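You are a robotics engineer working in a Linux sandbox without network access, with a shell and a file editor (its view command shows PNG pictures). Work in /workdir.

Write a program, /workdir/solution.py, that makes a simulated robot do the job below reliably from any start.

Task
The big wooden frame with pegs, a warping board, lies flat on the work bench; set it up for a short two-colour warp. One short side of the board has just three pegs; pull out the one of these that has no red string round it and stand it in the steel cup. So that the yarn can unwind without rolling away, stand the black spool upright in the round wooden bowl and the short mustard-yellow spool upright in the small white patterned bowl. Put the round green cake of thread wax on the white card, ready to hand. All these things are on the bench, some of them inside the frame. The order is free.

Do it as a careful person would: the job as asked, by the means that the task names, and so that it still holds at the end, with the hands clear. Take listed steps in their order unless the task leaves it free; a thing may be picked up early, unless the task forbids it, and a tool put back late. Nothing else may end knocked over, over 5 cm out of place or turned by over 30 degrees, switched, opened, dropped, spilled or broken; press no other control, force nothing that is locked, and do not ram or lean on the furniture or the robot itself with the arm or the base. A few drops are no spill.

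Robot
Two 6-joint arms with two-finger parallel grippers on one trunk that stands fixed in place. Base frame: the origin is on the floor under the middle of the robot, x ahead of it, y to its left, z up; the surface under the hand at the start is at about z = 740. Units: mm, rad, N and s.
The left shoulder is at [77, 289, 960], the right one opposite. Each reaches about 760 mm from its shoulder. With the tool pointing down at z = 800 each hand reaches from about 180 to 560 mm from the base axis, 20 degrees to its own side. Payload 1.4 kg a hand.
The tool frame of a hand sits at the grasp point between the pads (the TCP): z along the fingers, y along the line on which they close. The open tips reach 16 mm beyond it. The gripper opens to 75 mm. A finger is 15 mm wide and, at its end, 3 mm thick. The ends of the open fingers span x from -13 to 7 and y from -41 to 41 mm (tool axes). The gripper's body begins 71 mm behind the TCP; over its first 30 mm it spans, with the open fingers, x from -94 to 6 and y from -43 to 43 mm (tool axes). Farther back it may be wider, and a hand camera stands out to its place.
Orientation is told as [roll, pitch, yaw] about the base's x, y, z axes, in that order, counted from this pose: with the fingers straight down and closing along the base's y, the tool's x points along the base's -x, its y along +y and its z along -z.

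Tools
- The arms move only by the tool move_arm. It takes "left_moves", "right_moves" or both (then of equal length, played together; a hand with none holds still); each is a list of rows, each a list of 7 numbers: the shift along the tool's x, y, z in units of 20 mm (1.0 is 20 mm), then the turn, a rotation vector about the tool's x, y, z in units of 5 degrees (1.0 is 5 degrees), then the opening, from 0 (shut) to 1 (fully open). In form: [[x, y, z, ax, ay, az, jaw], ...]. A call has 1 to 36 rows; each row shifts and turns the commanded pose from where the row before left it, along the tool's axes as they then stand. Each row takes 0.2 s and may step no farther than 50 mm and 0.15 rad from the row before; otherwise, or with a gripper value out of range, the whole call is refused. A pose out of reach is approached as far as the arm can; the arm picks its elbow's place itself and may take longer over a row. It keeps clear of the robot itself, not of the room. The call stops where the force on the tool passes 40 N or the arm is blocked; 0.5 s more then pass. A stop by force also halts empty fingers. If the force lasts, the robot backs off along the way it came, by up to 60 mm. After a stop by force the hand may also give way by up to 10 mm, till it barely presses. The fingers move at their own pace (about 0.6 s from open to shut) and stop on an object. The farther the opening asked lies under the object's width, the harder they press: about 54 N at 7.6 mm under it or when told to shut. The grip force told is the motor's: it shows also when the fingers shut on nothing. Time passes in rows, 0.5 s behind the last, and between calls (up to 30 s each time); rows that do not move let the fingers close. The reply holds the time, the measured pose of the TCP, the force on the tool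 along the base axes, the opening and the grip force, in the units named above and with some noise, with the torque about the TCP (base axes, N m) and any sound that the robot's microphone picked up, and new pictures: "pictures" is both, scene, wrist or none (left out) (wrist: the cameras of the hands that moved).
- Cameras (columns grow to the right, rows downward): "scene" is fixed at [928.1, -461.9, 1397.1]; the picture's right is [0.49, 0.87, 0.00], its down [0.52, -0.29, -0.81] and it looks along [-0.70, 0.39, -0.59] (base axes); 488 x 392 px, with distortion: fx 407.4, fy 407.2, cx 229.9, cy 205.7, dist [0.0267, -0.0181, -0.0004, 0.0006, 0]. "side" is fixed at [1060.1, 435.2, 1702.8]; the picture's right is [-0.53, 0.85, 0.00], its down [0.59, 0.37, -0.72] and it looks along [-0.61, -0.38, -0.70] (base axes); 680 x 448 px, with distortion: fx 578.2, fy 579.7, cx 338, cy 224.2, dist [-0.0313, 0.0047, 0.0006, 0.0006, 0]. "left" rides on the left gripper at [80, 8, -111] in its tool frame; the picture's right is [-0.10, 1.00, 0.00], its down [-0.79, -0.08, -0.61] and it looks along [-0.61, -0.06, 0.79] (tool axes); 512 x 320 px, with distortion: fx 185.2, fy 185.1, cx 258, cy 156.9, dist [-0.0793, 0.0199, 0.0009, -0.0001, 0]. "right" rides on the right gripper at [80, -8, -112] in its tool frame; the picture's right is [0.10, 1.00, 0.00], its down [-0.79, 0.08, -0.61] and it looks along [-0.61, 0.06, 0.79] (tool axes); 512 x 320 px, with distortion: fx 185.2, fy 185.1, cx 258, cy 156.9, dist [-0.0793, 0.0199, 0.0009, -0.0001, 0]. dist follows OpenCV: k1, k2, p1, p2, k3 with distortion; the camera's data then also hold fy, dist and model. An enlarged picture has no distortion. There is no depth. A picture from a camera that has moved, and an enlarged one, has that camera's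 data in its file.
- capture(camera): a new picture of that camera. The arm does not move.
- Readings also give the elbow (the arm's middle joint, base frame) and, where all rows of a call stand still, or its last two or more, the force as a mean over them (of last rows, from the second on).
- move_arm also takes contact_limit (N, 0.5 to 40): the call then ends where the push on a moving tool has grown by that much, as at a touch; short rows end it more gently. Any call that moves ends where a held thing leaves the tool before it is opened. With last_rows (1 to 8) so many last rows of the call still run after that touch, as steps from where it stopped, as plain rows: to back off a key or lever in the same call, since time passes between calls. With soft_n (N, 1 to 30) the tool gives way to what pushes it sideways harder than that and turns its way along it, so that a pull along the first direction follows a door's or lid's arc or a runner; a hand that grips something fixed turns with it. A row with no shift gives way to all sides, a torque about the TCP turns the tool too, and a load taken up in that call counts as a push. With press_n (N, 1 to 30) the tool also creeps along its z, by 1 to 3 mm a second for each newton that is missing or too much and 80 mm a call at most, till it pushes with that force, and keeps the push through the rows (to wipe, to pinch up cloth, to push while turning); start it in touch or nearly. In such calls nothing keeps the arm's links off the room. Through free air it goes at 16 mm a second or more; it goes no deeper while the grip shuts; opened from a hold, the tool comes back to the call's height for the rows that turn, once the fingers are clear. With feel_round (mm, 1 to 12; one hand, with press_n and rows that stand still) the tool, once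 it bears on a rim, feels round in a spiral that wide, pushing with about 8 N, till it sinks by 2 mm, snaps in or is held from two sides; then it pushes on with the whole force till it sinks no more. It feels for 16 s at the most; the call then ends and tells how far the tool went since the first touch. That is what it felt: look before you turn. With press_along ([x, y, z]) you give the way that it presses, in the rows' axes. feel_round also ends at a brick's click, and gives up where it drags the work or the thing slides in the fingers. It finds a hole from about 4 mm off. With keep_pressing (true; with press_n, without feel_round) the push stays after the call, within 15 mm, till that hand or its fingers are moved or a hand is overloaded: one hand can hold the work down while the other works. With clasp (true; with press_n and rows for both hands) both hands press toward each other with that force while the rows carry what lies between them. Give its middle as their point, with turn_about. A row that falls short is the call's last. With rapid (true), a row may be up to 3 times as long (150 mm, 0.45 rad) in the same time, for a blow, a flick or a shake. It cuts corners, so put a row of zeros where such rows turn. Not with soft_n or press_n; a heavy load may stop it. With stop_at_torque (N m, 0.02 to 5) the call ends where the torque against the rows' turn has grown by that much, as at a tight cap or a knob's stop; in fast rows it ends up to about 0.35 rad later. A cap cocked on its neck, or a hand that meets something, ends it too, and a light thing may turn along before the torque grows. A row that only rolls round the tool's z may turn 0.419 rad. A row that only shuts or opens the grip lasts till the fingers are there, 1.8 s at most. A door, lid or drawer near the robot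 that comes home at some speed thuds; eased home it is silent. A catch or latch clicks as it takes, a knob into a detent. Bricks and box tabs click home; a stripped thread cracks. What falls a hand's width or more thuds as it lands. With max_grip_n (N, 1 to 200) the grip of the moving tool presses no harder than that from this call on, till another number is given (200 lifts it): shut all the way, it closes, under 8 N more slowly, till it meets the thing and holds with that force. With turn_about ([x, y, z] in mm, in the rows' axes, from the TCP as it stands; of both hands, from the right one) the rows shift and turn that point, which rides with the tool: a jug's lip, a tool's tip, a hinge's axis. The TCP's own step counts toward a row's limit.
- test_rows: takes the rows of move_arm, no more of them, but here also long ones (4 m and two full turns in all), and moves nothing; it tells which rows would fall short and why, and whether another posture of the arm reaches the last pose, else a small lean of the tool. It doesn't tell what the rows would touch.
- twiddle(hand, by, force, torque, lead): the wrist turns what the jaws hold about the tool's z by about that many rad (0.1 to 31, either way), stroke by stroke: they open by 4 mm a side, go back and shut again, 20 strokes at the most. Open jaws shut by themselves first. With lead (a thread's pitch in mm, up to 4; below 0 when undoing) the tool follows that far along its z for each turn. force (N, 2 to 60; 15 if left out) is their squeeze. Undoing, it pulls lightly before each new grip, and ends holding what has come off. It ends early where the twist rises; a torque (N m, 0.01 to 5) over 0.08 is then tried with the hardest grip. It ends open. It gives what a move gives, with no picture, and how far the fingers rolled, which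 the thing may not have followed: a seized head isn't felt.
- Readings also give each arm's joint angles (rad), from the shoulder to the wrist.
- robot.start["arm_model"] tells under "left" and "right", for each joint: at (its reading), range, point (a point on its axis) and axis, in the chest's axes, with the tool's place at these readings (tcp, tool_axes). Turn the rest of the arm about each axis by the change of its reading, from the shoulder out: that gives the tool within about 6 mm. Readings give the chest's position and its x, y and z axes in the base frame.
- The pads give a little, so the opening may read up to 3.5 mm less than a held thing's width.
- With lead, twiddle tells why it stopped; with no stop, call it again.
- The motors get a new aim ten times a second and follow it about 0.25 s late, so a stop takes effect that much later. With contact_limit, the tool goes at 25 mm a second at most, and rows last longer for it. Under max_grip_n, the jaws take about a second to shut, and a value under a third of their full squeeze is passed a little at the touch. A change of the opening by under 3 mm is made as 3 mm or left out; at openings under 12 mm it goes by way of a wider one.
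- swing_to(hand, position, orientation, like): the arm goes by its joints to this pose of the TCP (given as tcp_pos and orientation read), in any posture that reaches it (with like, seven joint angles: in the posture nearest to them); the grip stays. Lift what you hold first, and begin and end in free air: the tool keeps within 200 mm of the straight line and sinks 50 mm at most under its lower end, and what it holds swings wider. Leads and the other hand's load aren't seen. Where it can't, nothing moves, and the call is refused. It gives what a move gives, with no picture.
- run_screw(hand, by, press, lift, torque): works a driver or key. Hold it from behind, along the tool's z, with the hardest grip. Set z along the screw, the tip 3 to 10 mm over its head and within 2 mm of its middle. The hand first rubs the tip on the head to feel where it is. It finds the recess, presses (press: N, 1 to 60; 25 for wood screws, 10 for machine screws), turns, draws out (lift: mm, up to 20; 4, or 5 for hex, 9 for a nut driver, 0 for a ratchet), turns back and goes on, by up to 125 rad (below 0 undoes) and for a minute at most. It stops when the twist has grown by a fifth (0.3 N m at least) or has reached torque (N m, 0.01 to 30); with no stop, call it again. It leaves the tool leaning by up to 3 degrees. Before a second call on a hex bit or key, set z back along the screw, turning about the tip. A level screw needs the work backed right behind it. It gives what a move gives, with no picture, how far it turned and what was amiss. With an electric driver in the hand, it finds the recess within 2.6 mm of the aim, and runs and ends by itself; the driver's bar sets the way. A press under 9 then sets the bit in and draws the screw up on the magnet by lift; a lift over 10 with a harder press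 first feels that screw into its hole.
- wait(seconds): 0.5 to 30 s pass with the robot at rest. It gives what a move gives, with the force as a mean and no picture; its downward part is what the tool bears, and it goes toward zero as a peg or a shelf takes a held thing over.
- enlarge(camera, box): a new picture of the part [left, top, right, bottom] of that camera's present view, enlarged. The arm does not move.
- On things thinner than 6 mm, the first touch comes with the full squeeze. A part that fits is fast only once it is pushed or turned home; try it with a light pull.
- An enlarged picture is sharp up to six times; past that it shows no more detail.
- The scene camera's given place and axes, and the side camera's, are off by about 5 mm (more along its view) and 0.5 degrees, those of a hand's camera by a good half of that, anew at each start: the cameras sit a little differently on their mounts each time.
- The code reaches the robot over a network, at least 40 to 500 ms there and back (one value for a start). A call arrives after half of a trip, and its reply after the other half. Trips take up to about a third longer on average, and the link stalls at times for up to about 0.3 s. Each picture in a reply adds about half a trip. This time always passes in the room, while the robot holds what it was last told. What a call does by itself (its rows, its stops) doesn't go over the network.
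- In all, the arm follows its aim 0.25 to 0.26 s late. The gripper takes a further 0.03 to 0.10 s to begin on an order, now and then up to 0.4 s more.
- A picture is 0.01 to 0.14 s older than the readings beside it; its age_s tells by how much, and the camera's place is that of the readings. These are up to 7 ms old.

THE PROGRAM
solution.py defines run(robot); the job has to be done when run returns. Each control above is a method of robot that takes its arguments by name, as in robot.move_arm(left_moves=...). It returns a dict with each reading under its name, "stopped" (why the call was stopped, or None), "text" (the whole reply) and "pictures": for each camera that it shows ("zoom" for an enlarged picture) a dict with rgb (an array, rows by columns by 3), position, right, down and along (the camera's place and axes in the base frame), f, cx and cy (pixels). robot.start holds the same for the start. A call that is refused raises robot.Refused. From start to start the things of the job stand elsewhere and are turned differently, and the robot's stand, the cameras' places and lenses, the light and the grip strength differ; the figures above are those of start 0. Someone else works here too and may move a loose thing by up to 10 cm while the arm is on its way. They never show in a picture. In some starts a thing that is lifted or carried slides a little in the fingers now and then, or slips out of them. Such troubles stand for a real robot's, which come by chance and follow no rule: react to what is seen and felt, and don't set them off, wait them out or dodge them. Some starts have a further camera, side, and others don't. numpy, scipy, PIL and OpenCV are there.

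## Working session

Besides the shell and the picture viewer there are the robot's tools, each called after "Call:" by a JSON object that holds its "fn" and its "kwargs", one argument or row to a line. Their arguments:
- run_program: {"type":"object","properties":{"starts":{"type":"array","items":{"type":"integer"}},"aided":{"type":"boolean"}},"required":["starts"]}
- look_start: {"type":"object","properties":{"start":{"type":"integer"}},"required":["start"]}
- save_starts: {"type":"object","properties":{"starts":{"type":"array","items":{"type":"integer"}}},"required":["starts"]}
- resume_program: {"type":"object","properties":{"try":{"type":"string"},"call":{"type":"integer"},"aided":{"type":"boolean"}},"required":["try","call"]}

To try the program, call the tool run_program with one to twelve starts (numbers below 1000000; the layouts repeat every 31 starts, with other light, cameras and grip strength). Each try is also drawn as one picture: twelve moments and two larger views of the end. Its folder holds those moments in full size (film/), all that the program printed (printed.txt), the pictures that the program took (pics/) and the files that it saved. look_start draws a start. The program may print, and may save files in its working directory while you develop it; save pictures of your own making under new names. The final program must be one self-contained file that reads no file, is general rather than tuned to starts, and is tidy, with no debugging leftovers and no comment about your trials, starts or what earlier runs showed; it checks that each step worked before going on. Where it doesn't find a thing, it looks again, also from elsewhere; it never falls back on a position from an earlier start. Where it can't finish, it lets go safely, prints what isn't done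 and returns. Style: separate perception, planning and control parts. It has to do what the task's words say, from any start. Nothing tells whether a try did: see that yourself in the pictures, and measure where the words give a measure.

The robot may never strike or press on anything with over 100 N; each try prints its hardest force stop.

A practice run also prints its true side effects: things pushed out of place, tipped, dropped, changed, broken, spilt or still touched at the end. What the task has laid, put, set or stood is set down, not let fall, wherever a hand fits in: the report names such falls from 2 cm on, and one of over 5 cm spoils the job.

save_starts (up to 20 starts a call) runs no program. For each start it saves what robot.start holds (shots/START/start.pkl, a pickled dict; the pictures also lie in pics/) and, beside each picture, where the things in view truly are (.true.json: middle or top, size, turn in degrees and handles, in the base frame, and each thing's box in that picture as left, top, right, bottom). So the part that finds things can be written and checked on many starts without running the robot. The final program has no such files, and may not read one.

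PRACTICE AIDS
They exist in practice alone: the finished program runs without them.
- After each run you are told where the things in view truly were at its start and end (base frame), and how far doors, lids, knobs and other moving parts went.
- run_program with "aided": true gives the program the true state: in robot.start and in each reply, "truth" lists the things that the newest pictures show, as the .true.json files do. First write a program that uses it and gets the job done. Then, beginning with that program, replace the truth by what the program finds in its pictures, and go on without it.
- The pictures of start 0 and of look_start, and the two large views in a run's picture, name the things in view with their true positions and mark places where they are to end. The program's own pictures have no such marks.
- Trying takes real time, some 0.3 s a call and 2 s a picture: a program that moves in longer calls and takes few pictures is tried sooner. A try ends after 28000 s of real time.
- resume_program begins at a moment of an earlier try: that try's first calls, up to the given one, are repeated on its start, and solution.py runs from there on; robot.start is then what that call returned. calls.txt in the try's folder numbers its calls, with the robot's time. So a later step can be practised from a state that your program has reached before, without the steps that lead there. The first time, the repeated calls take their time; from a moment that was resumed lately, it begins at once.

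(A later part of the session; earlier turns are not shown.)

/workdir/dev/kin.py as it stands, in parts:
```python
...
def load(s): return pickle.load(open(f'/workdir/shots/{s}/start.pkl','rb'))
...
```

View /workdir/viz/a.png

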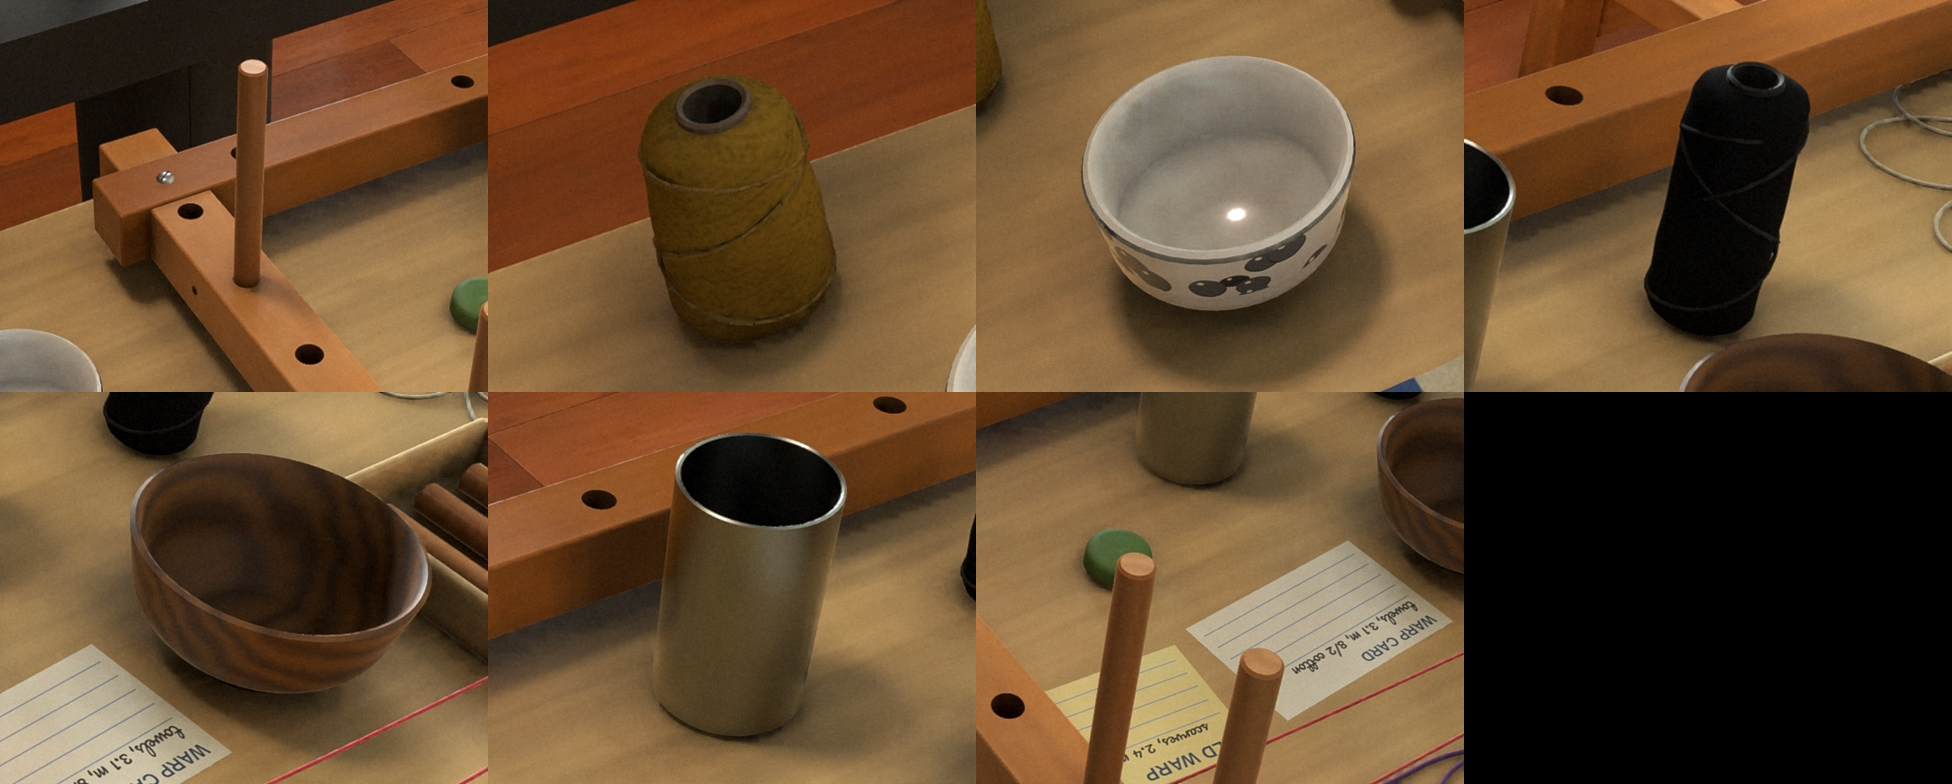

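View /workdir/viz/b.png

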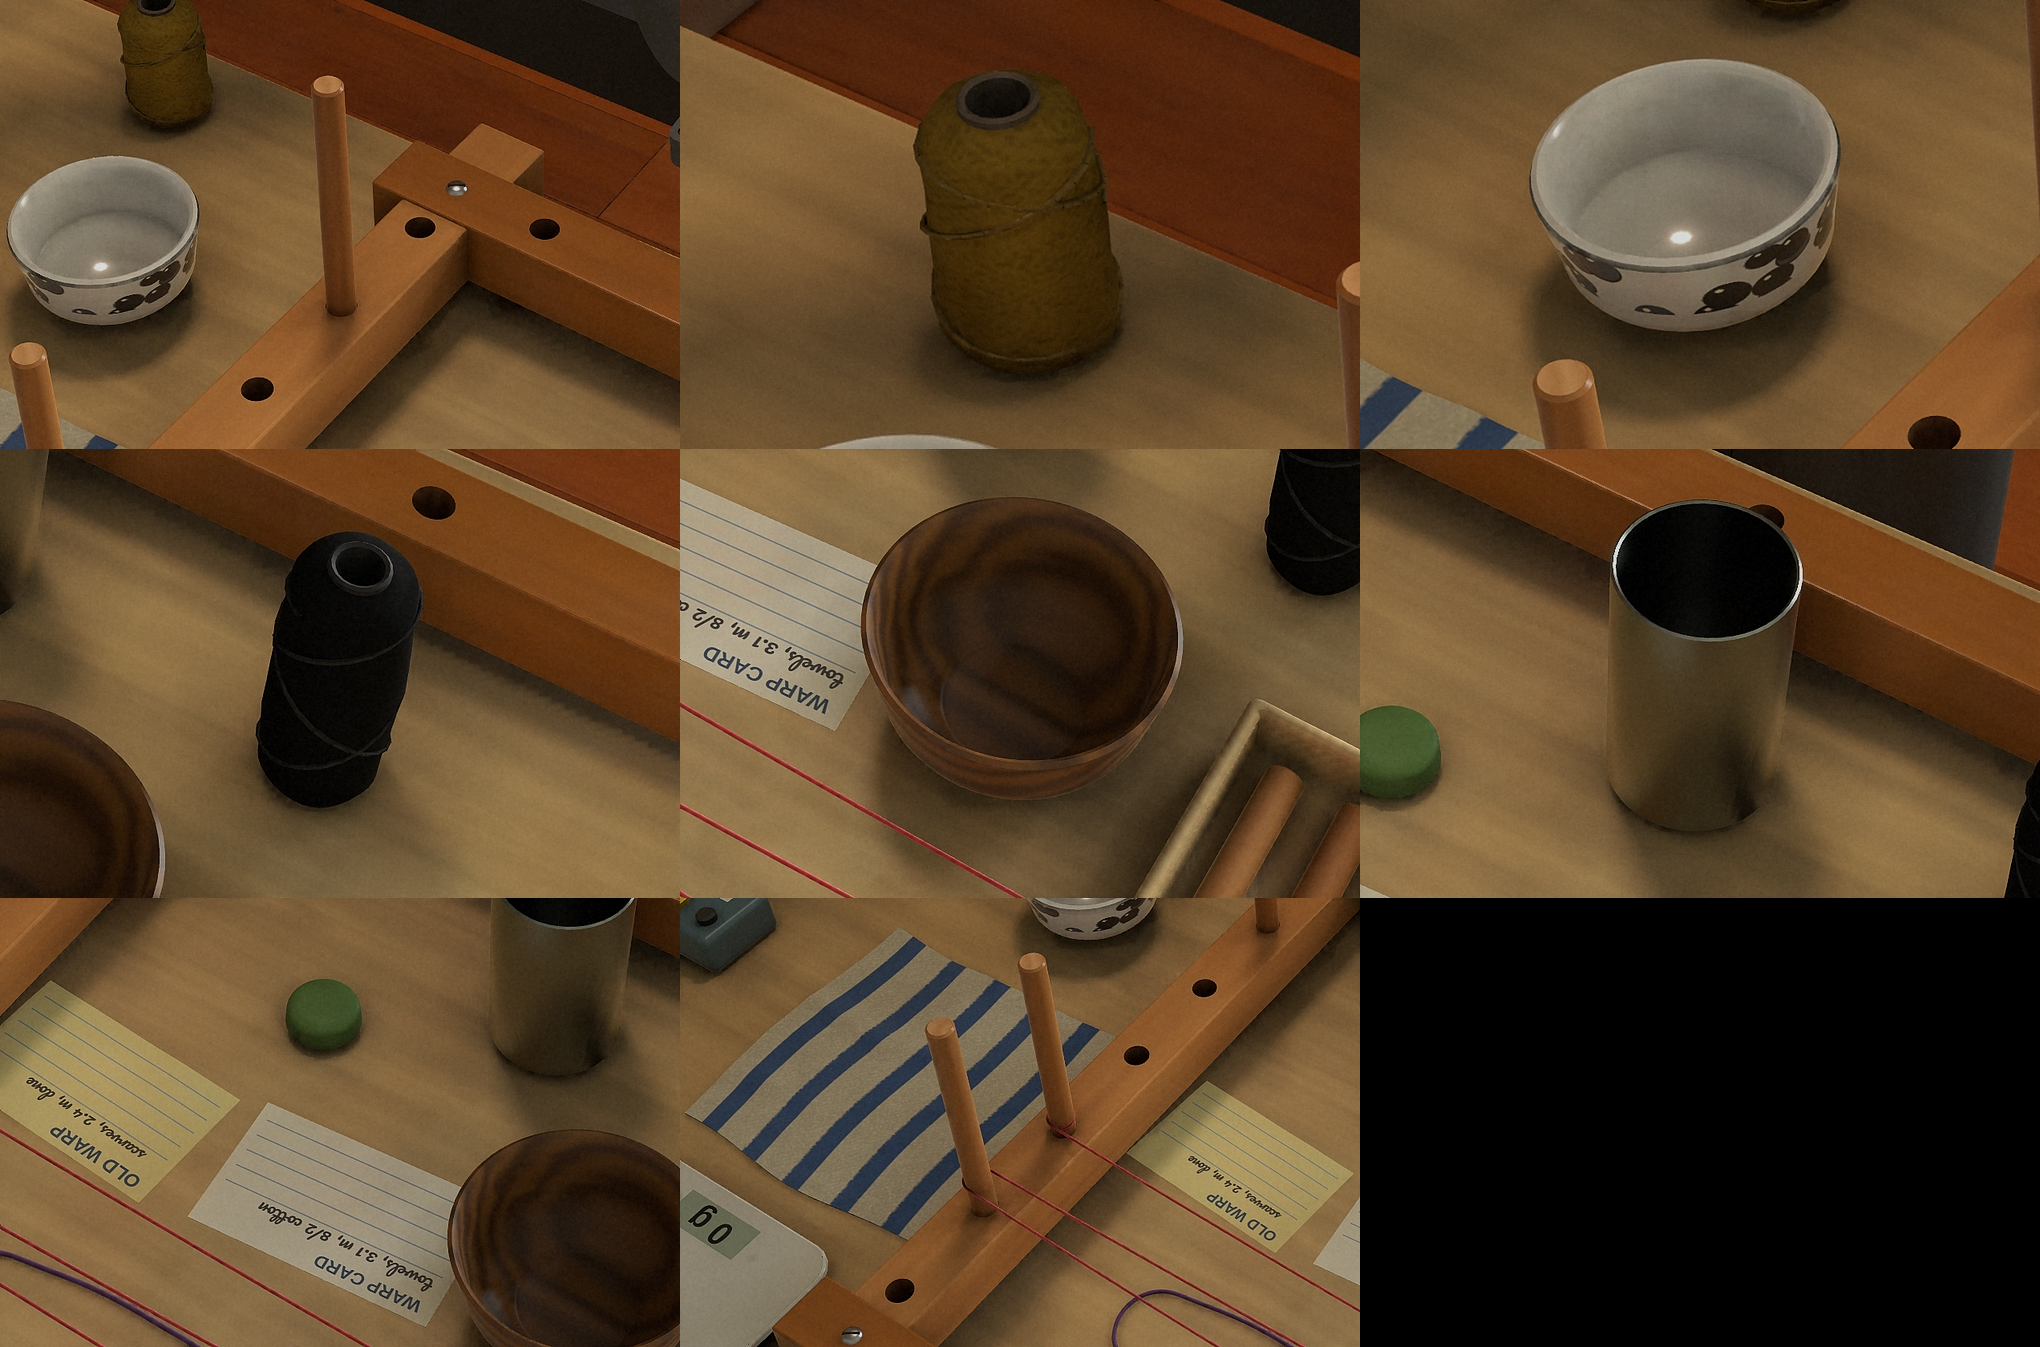

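View /workdir/viz/left.png

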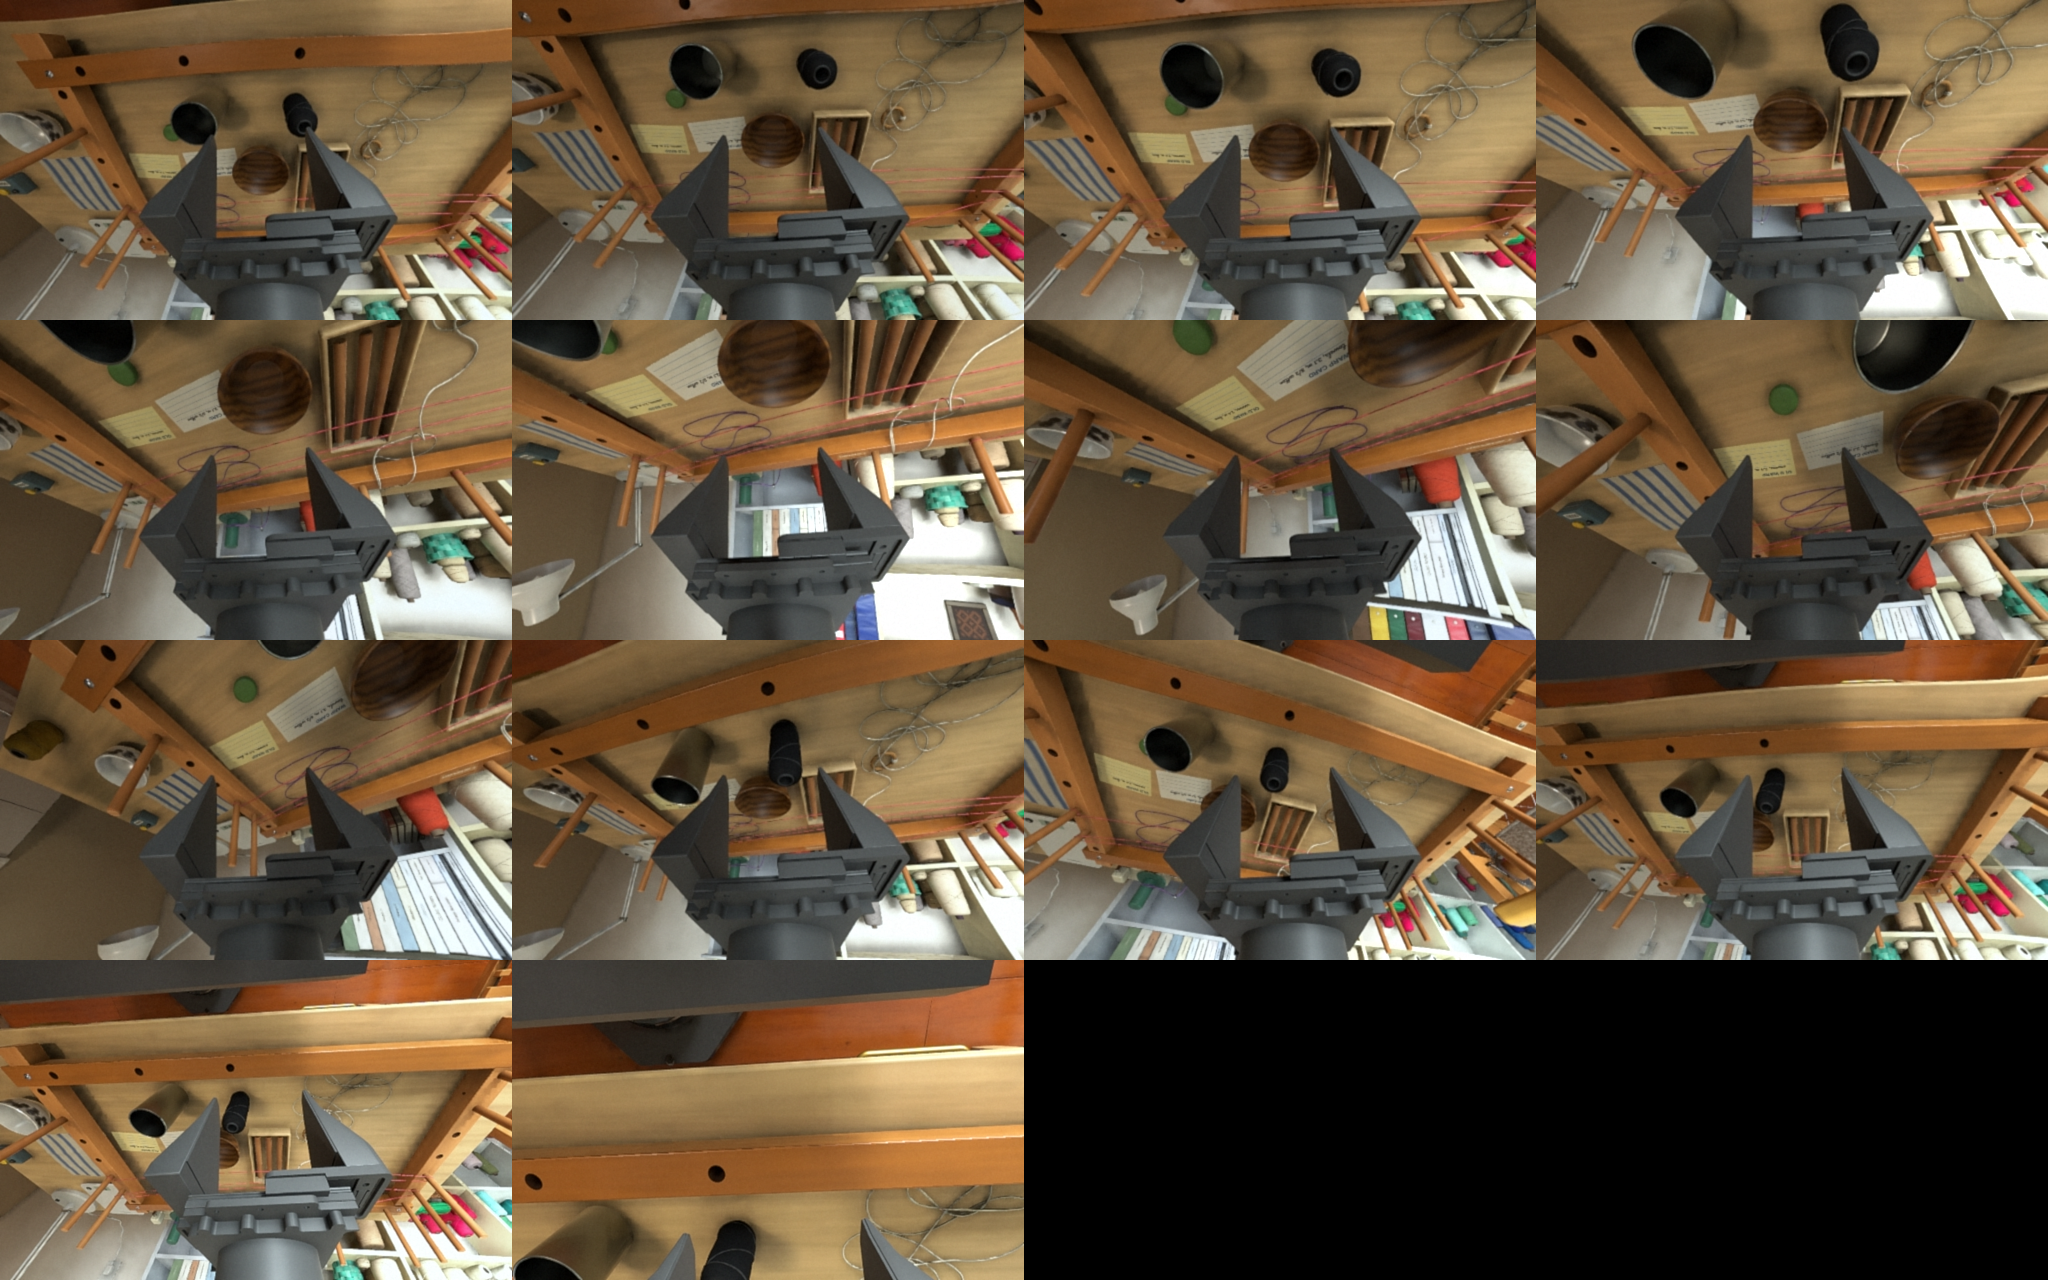

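View /workdir/viz/right.png

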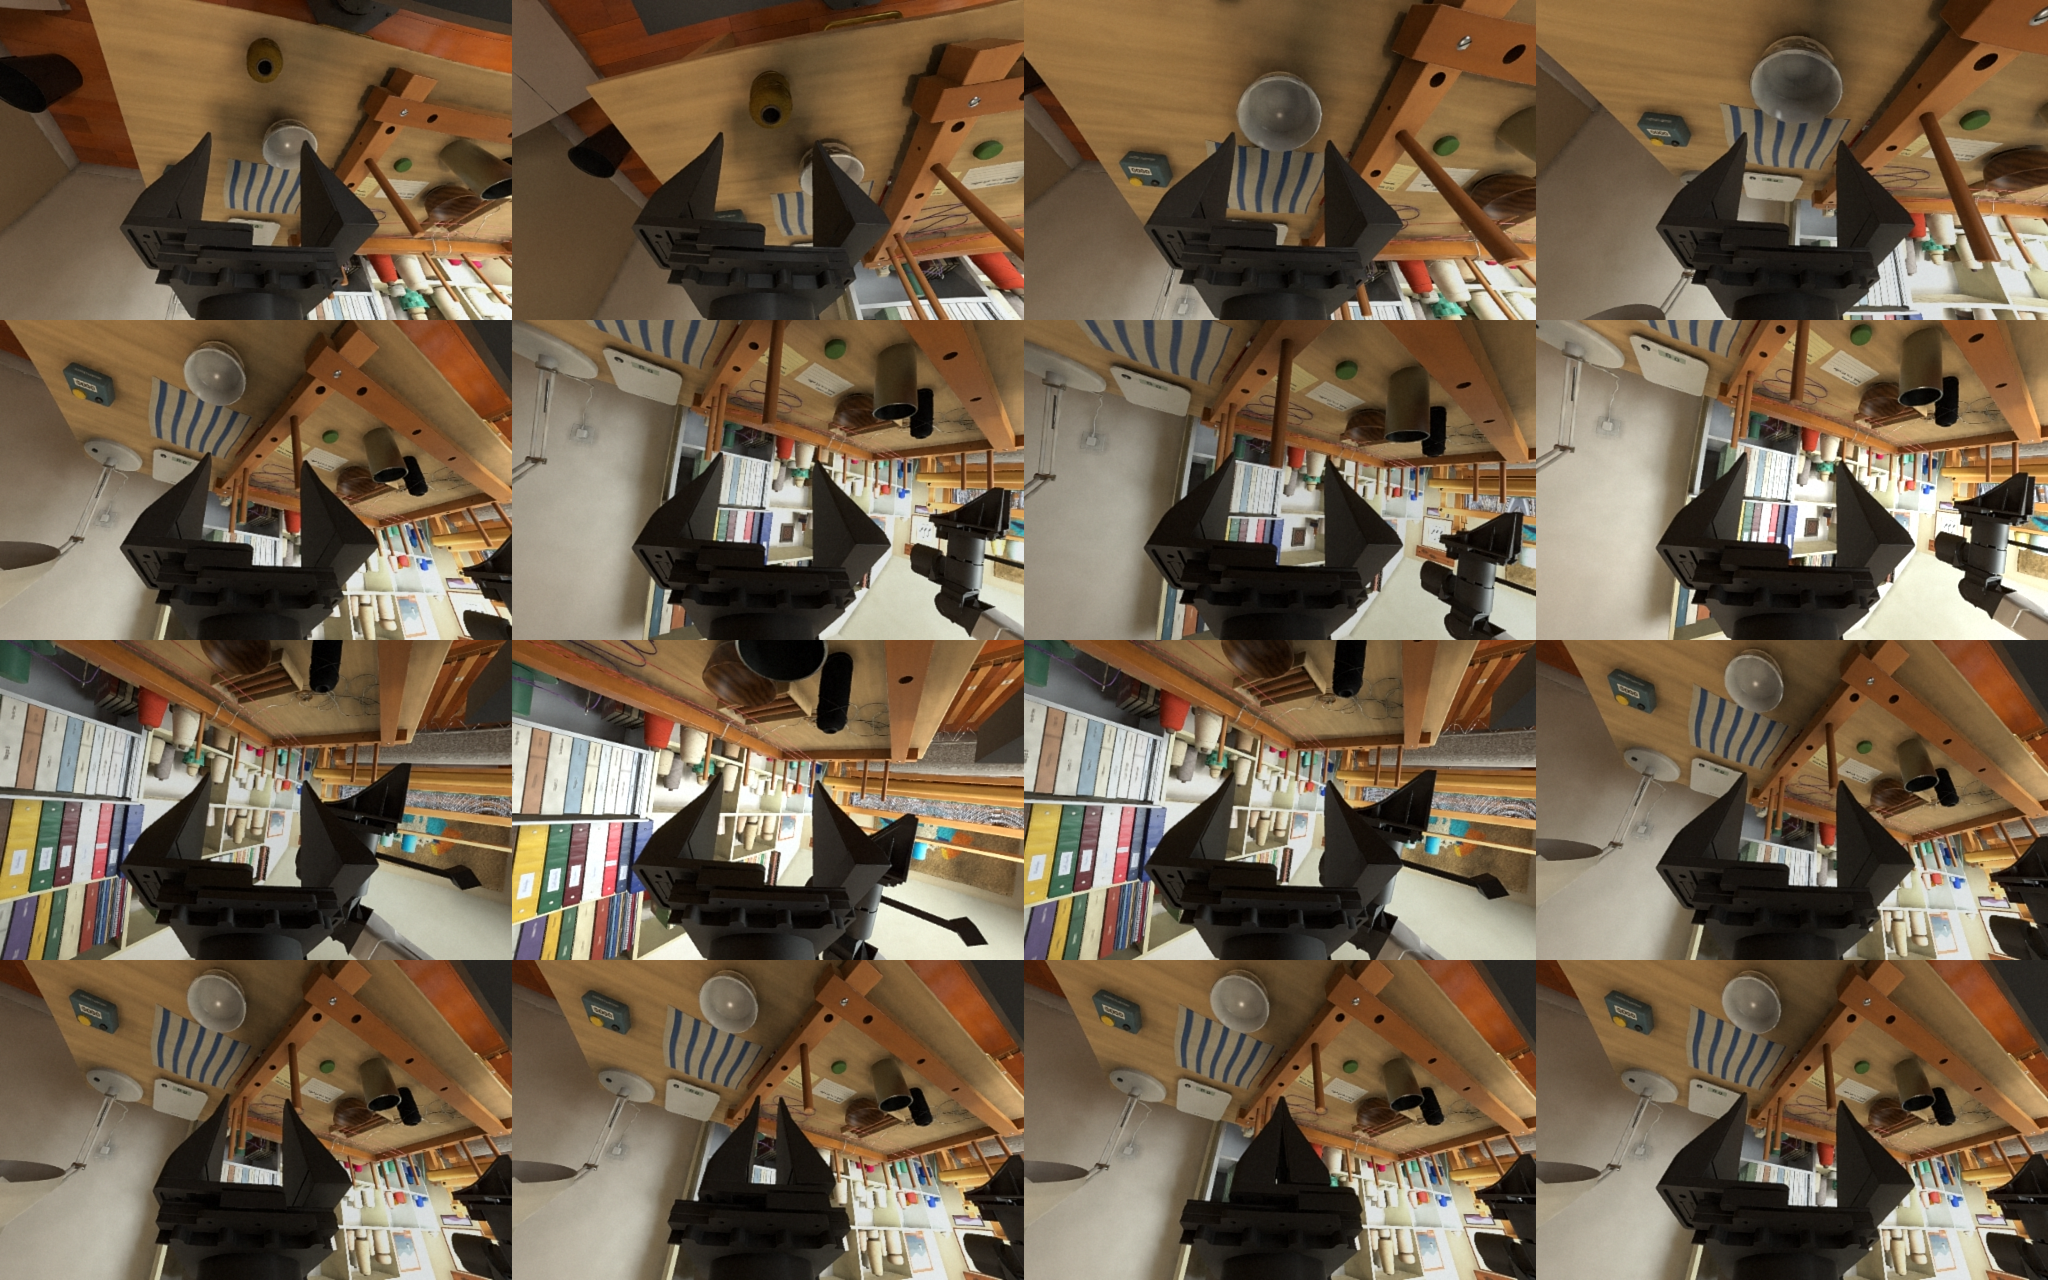

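```bash
cd /workdir; cat > dev/ov.py <<'E'
import pickle,cv2,numpy as np
def proj(c,X):
    d=np.asarray(X,float)-c['position']; z=d@c['along']; x=(d@c['right'])/z; y=(d@c['down'])/z
    k=c.get('dist',np.zeros(5)); r2=x*x+y*y; g=1+k[0]*r2+k[1]*r2*r2
    xd=x*g+2*k[2]*x*y+k[3]*(r2+2*x*x); yd=y*g+k[2]*(r2+2*y*y)+2*k[3]*x*y
    return np.stack([c['cx']+c['f']*xd,c['cy']+c.get('fy',c['f'])*yd],-1),z
def circ(x,y,z,r): 
    a=np.linspace(0,6.283,60); return np.c_[x+r*np.cos(a),y+r*np.sin(a),z+0*a]
C=[circ(380,-144,951,7.5),circ(380,-144,800,7.5),circ(360,100,855,35),circ(370,260,853,10),circ(500,190,799,60),circ(252,-371,817,10),circ(389,-298,796,50),circ(420,0,756,19.5)]
def draw(c,s=2):
    im=cv2.resize(c['rgb'],None,fx=s,fy=s,interpolation=cv2.INTER_CUBIC)
    for X in C:
        u,z=proj(c,X)
        if z.min()>20 and np.abs(u).max()<2000: cv2.polylines(im,[((u+.5)*s*8).astype(np.int32)],False,(0,255,255),1,cv2.LINE_AA,3)
    return im
if __name__=='__main__':
    log=pickle.load(open('runs/003_start0/log.pkl','rb'))
    L=[r['pictures']['left'] for k,r in log if k=='left']; R=[r['pictures']['right'] for k,r in log if k=='right']
    a=[draw(c) for c in (L[0],L[3],L[5],L[7],R[1],R[3],R[6],R[9])]
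    cv2.imwrite('viz/a.png',np.vstack([np.hstack(a[i:i+2]) for i in range(0,8,2)])[...,::-1])
E
python3 dev/ov.py
```

```text
(no output)
```

View /workdir/viz/a.png

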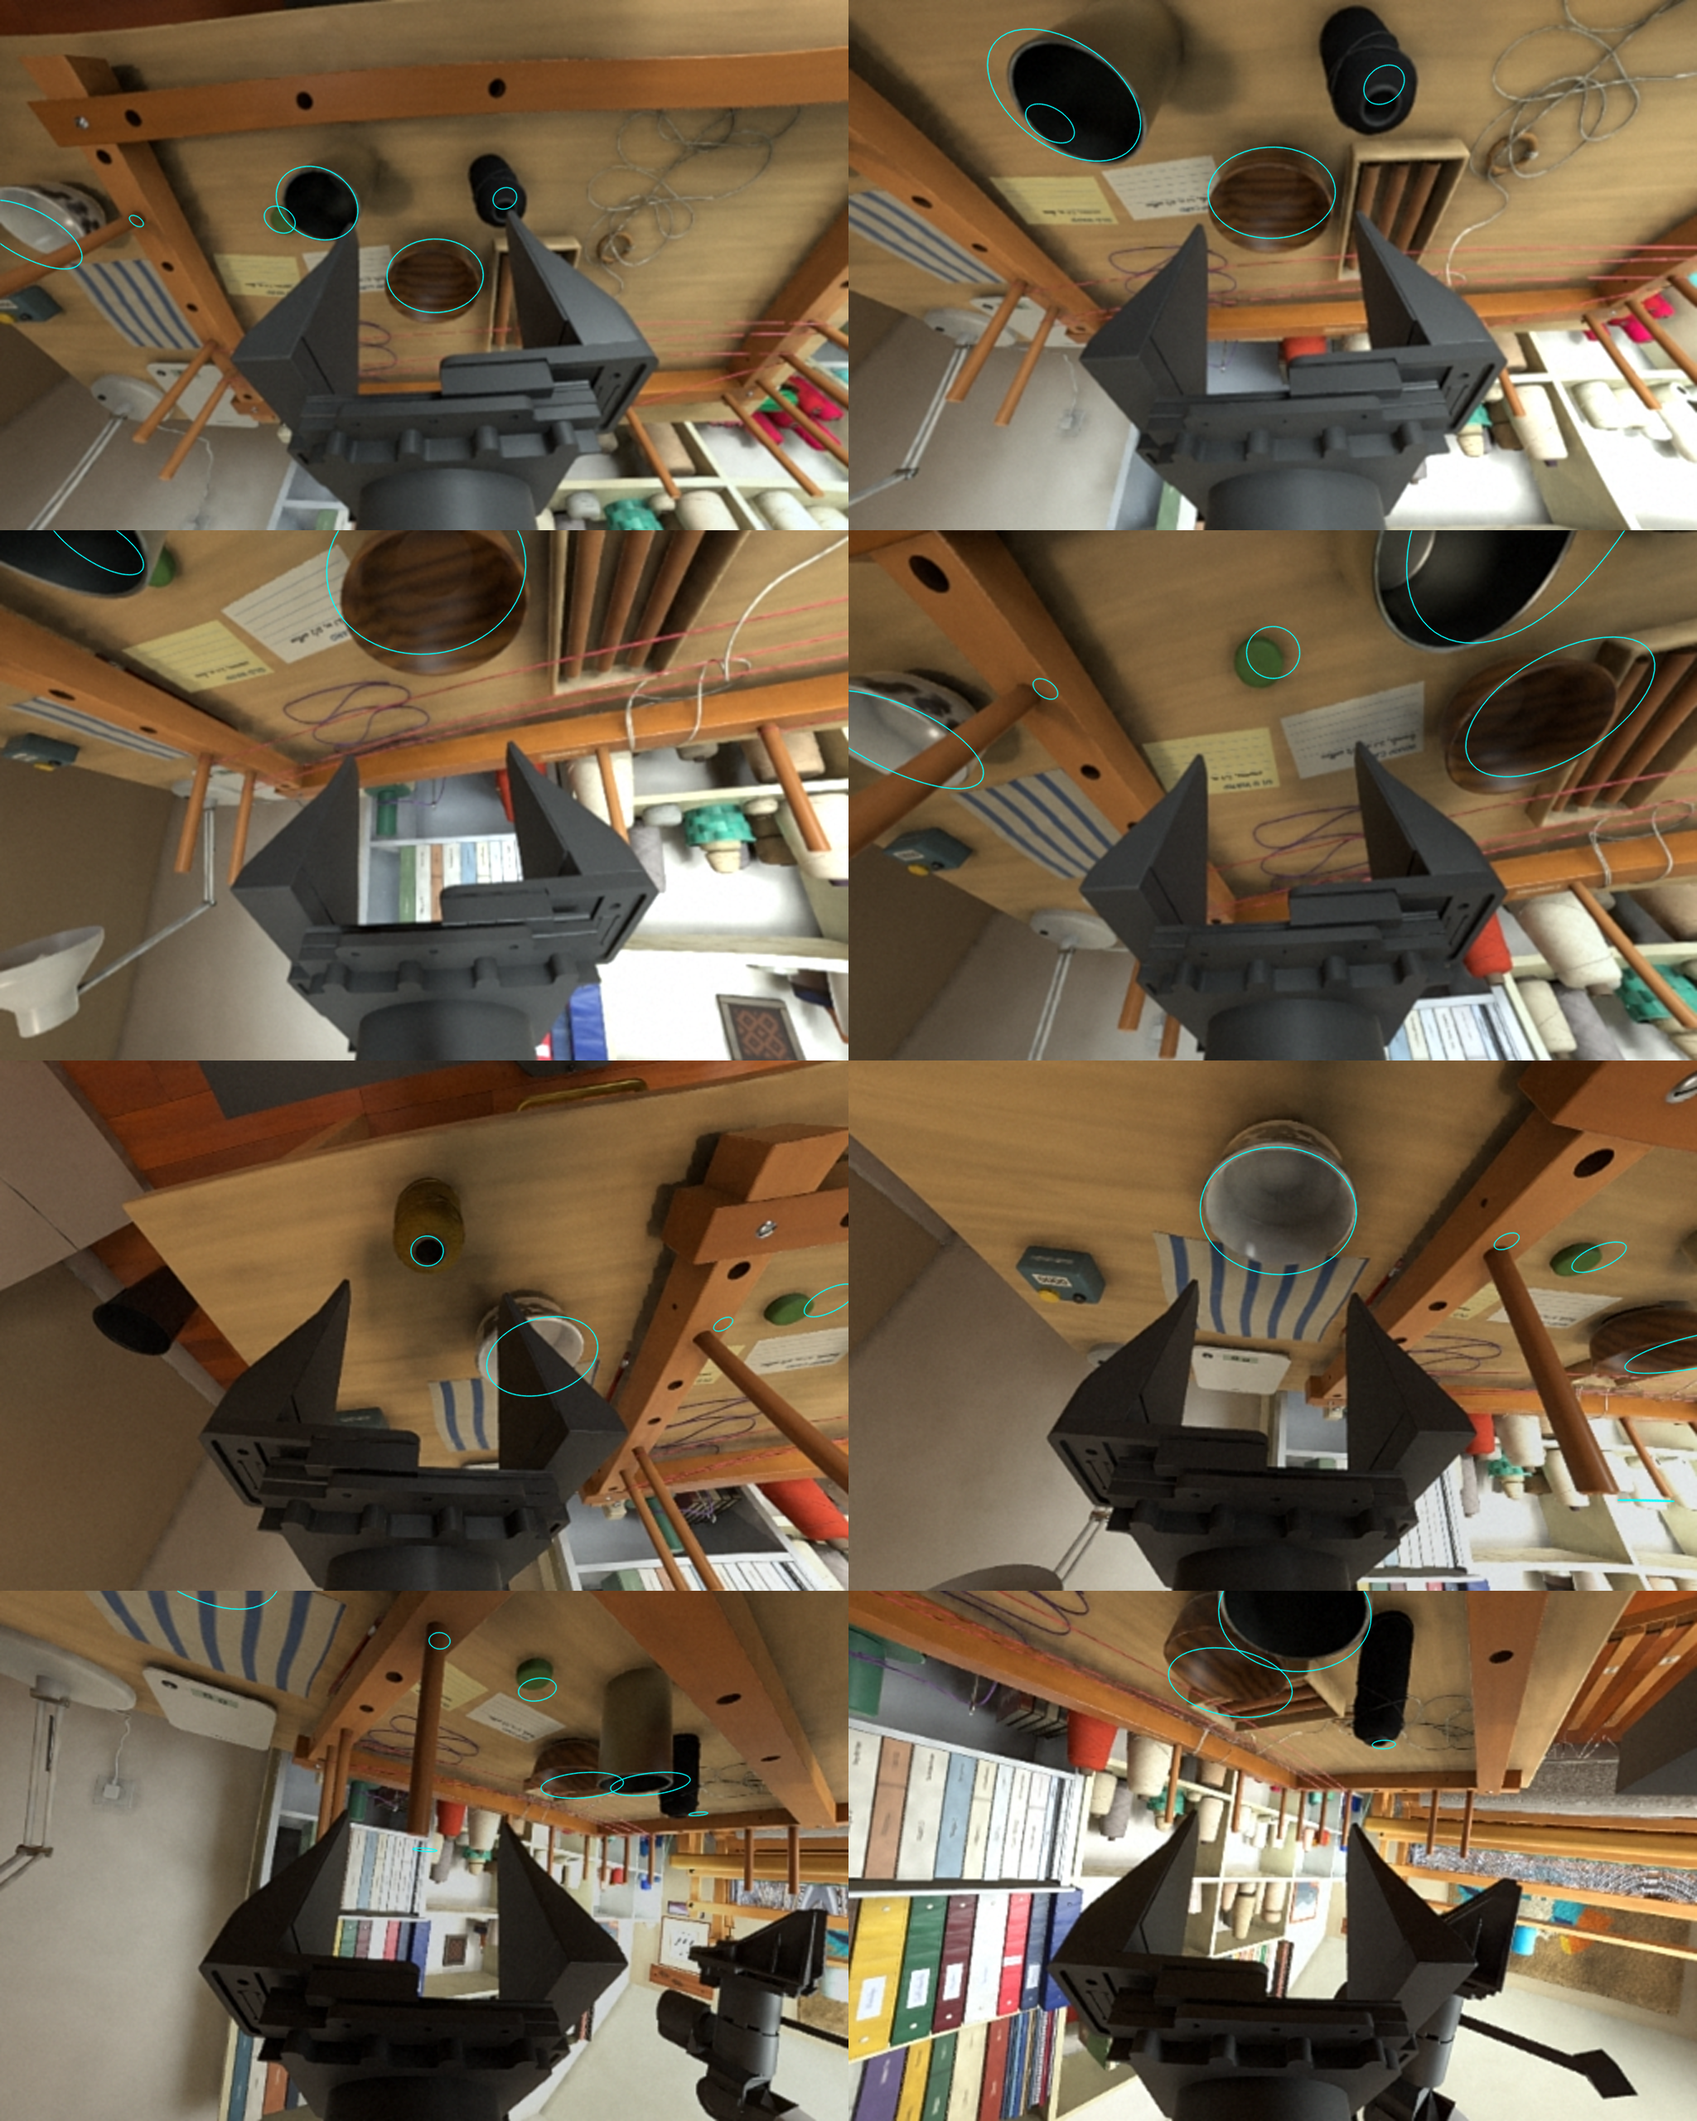

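```bash
cd /workdir; cat > dev/data.py <<'E'
import pickle,json,glob,numpy as np
def load(s): return pickle.load(open(f'/workdir/shots/{s}/start.pkl','rb'))
def names(things):
    T={}
    for t in things:
        if 'centre' in t and 'size' in t:
            n=t['name']
            if n=='yarn spool': n='black' if t['size'][2]>95 else 'mustard'
            n={'idle peg':'peg','steel cup':'cup','wooden bowl':'wood','patterned bowl':'white','wax cake':'wax','warp card':'card'}.get(n,n)
            T[n]=t
    return T
def truth(s):
    T={}
    for f in glob.glob(f'/workdir/shots/{s}/pics/*.true.json'): T.update(names(json.load(open(f))['things']))
    return T
E
cat > dev/ortho.py <<'E'
from data import *; from ov import proj; import cv2
xs=np.arange(-200,460,1.);ys=np.arange(-400,960,1.)
out=[]
for z in (795,808):
    st=[]
    for s in range(31):
        d=load(s);T=truth(s);o=np.array(T['peg']['centre'][:2])
        for cam in('scene','side'):
            c=d['pictures'][cam]
            X=np.stack(np.broadcast_arrays(xs[:,None]+o[0],ys[None]+o[1],z),-1)
            u,_=proj(c,X); u=u.astype(np.float32)
            im=cv2.remap(c['rgb'],u[...,0],u[...,1],cv2.INTER_LINEAR).astype(np.float16)
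            h,w=c['rgb'].shape[:2]
            im[(u[...,0]<0)|(u[...,1]<0)|(u[...,0]>w-1)|(u[...,1]>h-1)]=np.nan
            st.append(im)
    m=np.stack([np.nanmedian(np.stack([a[...,k] for a in st]).astype(np.float32),0) for k in range(3)],-1)
    m=np.clip(np.nan_to_num(m)*1.3,0,255).astype(np.uint8).copy()
    for y in range(-400,960,100): cv2.line(m,(y+400,0),(y+400,12),(0,255,255)); cv2.putText(m,str(y),(y+402,22),0,.4,(0,255,255))
    for x in range(-200,460,50): cv2.line(m,(0,x+200),(12,x+200),(0,255,255)); cv2.putText(m,str(x),(14,x+204),0,.4,(0,255,255))
    out.append(m)
cv2.imwrite('/workdir/viz/a.png',np.vstack(out)[...,::-1])
E
cd dev; python3 ortho.py 2>/dev/null
```

```text
(no output)
```

View /workdir/viz/a.png

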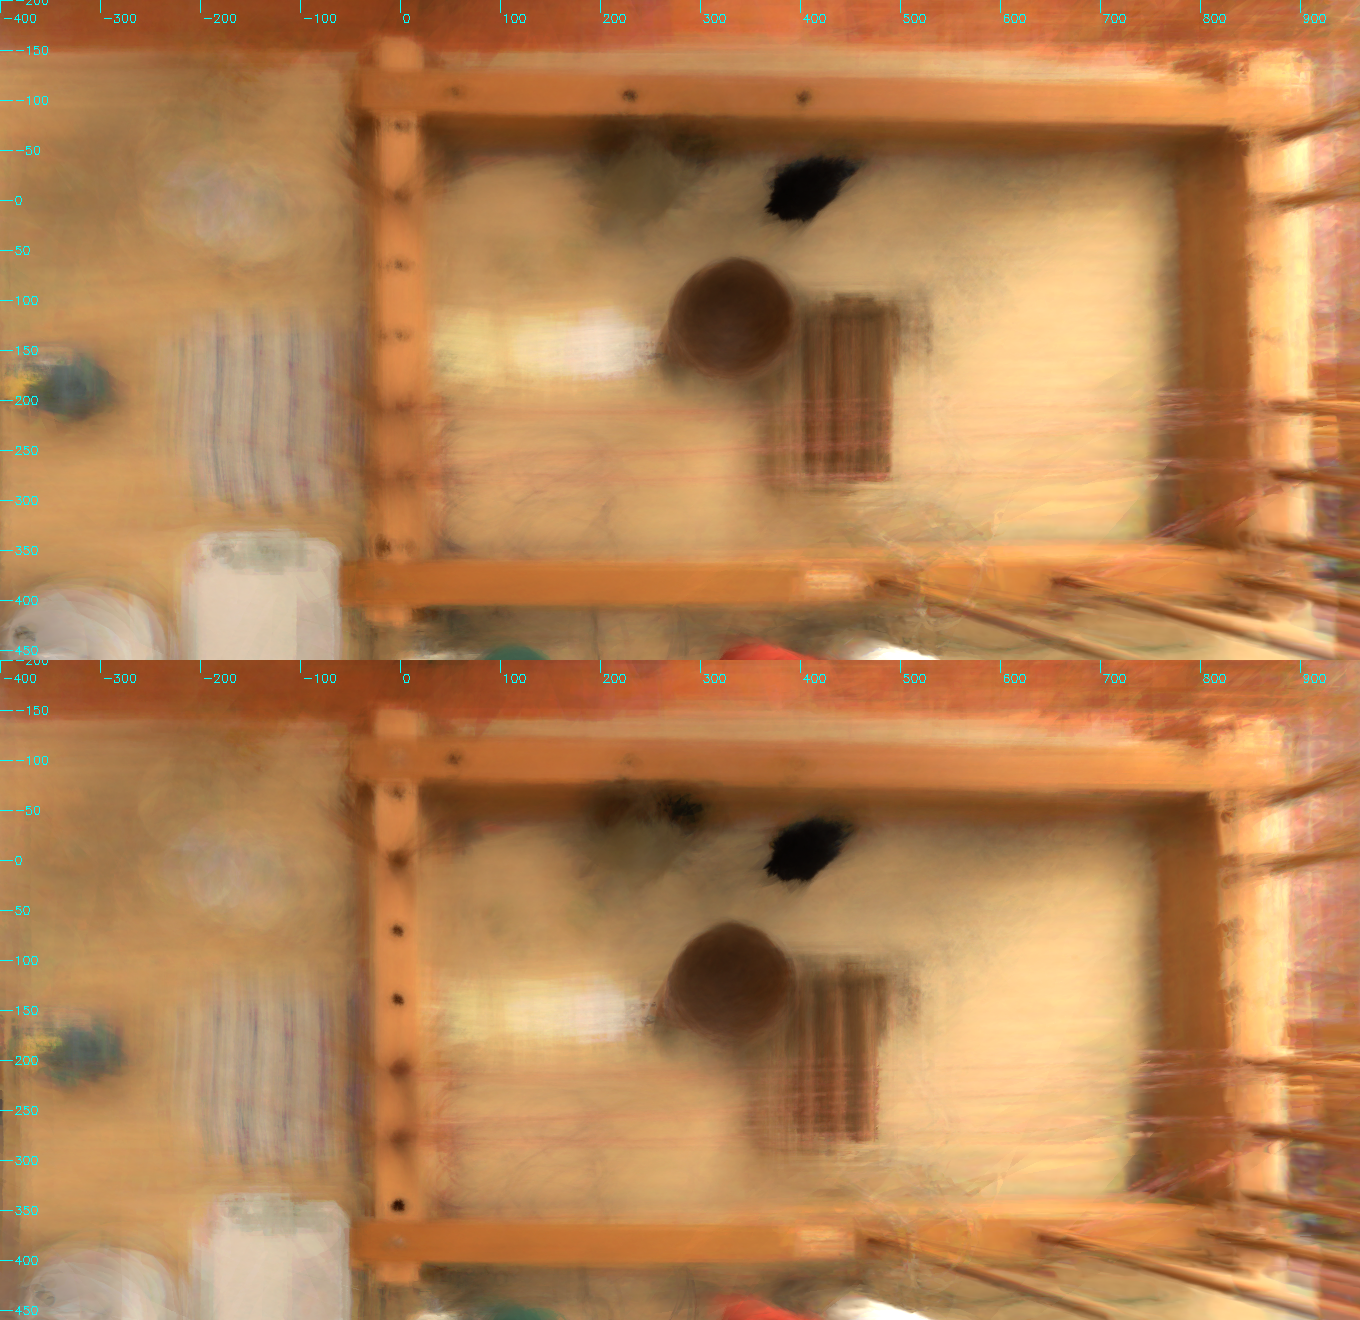

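```bash
cd /workdir/dev; cat > col.py <<'E'
from data import *; from ov import proj; import cv2
np.set_printoptions(precision=2,suppress=True,linewidth=200)
def opp(rgb):
    l=np.log(rgb.astype(np.float32)+6); return np.stack([l[...,0]-l[...,1],l[...,2]-l[...,1],l[...,1]],-1)
out={}
for s in range(31):
    d=load(s);T=truth(s);o=np.array(T['peg']['centre'][:2])
    for cam in('scene','side','left','right'):
        c=d['pictures'][cam]; im=opp(cv2.GaussianBlur(c['rgb'],(0,0),.8)); h,w=im.shape[:2]
        def samp(X):
            u,z=proj(c,X); u=np.round(u).astype(int); ok=(u[:,0]>=0)&(u[:,1]>=0)&(u[:,0]<w)&(u[:,1]<h)&(z>0)
            return im[u[ok,1],u[ok,0]]
        rng=np.random.default_rng(0)
        b=samp(np.c_[rng.uniform(-60,330,3000)+o[0],rng.uniform(-300,500,3000)+o[1],np.full(3000,740)])
        m=np.median(b,0)
        for sg in(.15,.1,.06,.04,.04,.04):
            wt=np.exp(-.5*(((b-m)/[sg,sg*1.5,sg*10])**2).sum(1)); m=wt@b/wt.sum()
        out.setdefault('bench_'+cam,[]).append(m)
        if cam in('left','right'): continue
        def add(n,X,r=4):
            v=samp(np.array(X)+rng.normal(0,r,(40,3)))
            if len(v)>30: out.setdefault(n,[]).append(np.median(v,0)-m)
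        for n in('black','mustard','wax','card','wood','white','cup','old warp slip'):
            if n in T: add(n,T[n]['centre'],3 if n=='wax' else 7)
        add('cupin',[*T['cup']['centre'][:2],855]); add('rail',[o[0],o[1]+5,790]); add('rail2',[o[0]-103,o[1]+140,795]);add('rail3',[o[0]-85,o[1]+140,775]);add('floor',[o[0]-220,o[1]-100,740]); add('slip',[o[0]+135,o[1]+85,740])
for k,v in out.items():
    v=np.array(v); print(k,len(v),*np.percentile(v,[2,15,50,85,98],axis=0).T)
E
python3 col.py
```

```text
bench_scene 31 [0.22 0.24 0.27 0.3  0.32] [-0.49 -0.46 -0.42 -0.38 -0.35] [4.63 4.67 4.77 4.89 5.03]
black 62 [-0.23 -0.18 -0.13 -0.08  0.02] [0.25 0.28 0.32 0.4  0.44] [-2.64 -2.57 -2.31 -1.9  -1.58]
mustard 62 [0.07 0.09 0.11 0.14 0.16] [-0.87 -0.81 -0.76 -0.65 -0.41] [-0.97 -0.88 -0.7  -0.6  -0.42]
wax 62 [-0.47 -0.46 -0.44 -0.41 -0.39] [-0.23 -0.21 -0.17 -0.1   0.01] [-0.32 -0.22 -0.16 -0.1   0.01]
card 62 [-0.22 -0.2  -0.19 -0.17 -0.16] [0.26 0.28 0.29 0.31 0.32] [0.38 0.41 0.46 0.52 0.61]
wood 60 [0.05 0.07 0.11 0.16 0.18] [-0.08 -0.03  0.06  0.13  0.17] [-1.35 -1.21 -0.92 -0.7  -0.54]
white 62 [-0.18 -0.17 -0.16 -0.14 -0.13] [0.25 0.27 0.29 0.31 0.32] [0.02 0.08 0.15 0.21 0.3 ]
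cup 62 [-0.23 -0.11 -0.04 -0.02 -0.01] [-0.11 -0.09 -0.04  0.12  0.22] [-1.65 -0.74 -0.6  -0.53 -0.41]
cupin 62 [-0.29 -0.25 -0.2  -0.13  0.01] [0.15 0.19 0.24 0.31 0.34] [-2.57 -2.35 -2.19 -1.94 -1.65]
rail 62 [0.11 0.17 0.2  0.23 0.32] [-0.35 -0.27 -0.16 -0.12 -0.03] [-0.97 -0.72 -0.32 -0.14 -0.03]
rail2 62 [0.03 0.21 0.25 0.3  0.32] [-0.42 -0.37 -0.21 -0.07  0.21] [-0.4  -0.34 -0.26 -0.15  0.13]
rail3 62 [0.04 0.23 0.3  0.34 0.37] [-0.58 -0.52 -0.37 -0.21  0.05] [-0.94 -0.84 -0.72 -0.54 -0.39]
floor 62 [-0.24 -0.14  0.41  0.5   0.53] [-0.49 -0.42 -0.23  0.28  0.39] [-1.7  -1.01 -0.66 -0.3  -0.11]
slip 62 [-0.15 -0.14 -0.13 -0.12 -0.02] [-0.04  0.02  0.04  0.05  0.07] [0.04 0.33 0.4  0.44 0.47]
bench_side 31 [0.21 0.25 0.28 0.3  0.32] [-0.47 -0.44 -0.43 -0.4  -0.34] [4.52 4.62 4.74 4.81 4.89]
bench_left 31 [0.1  0.22 0.27 0.3  0.33] [-0.47 -0.46 -0.41 -0.33 -0.09] [3.96 4.48 4.62 4.72 4.82]
bench_right 31 [0.21 0.26 0.27 0.31 0.35] [-0.49 -0.46 -0.42 -0.39 -0.29] [3.79 4.63 4.74 4.92 5.02]
```

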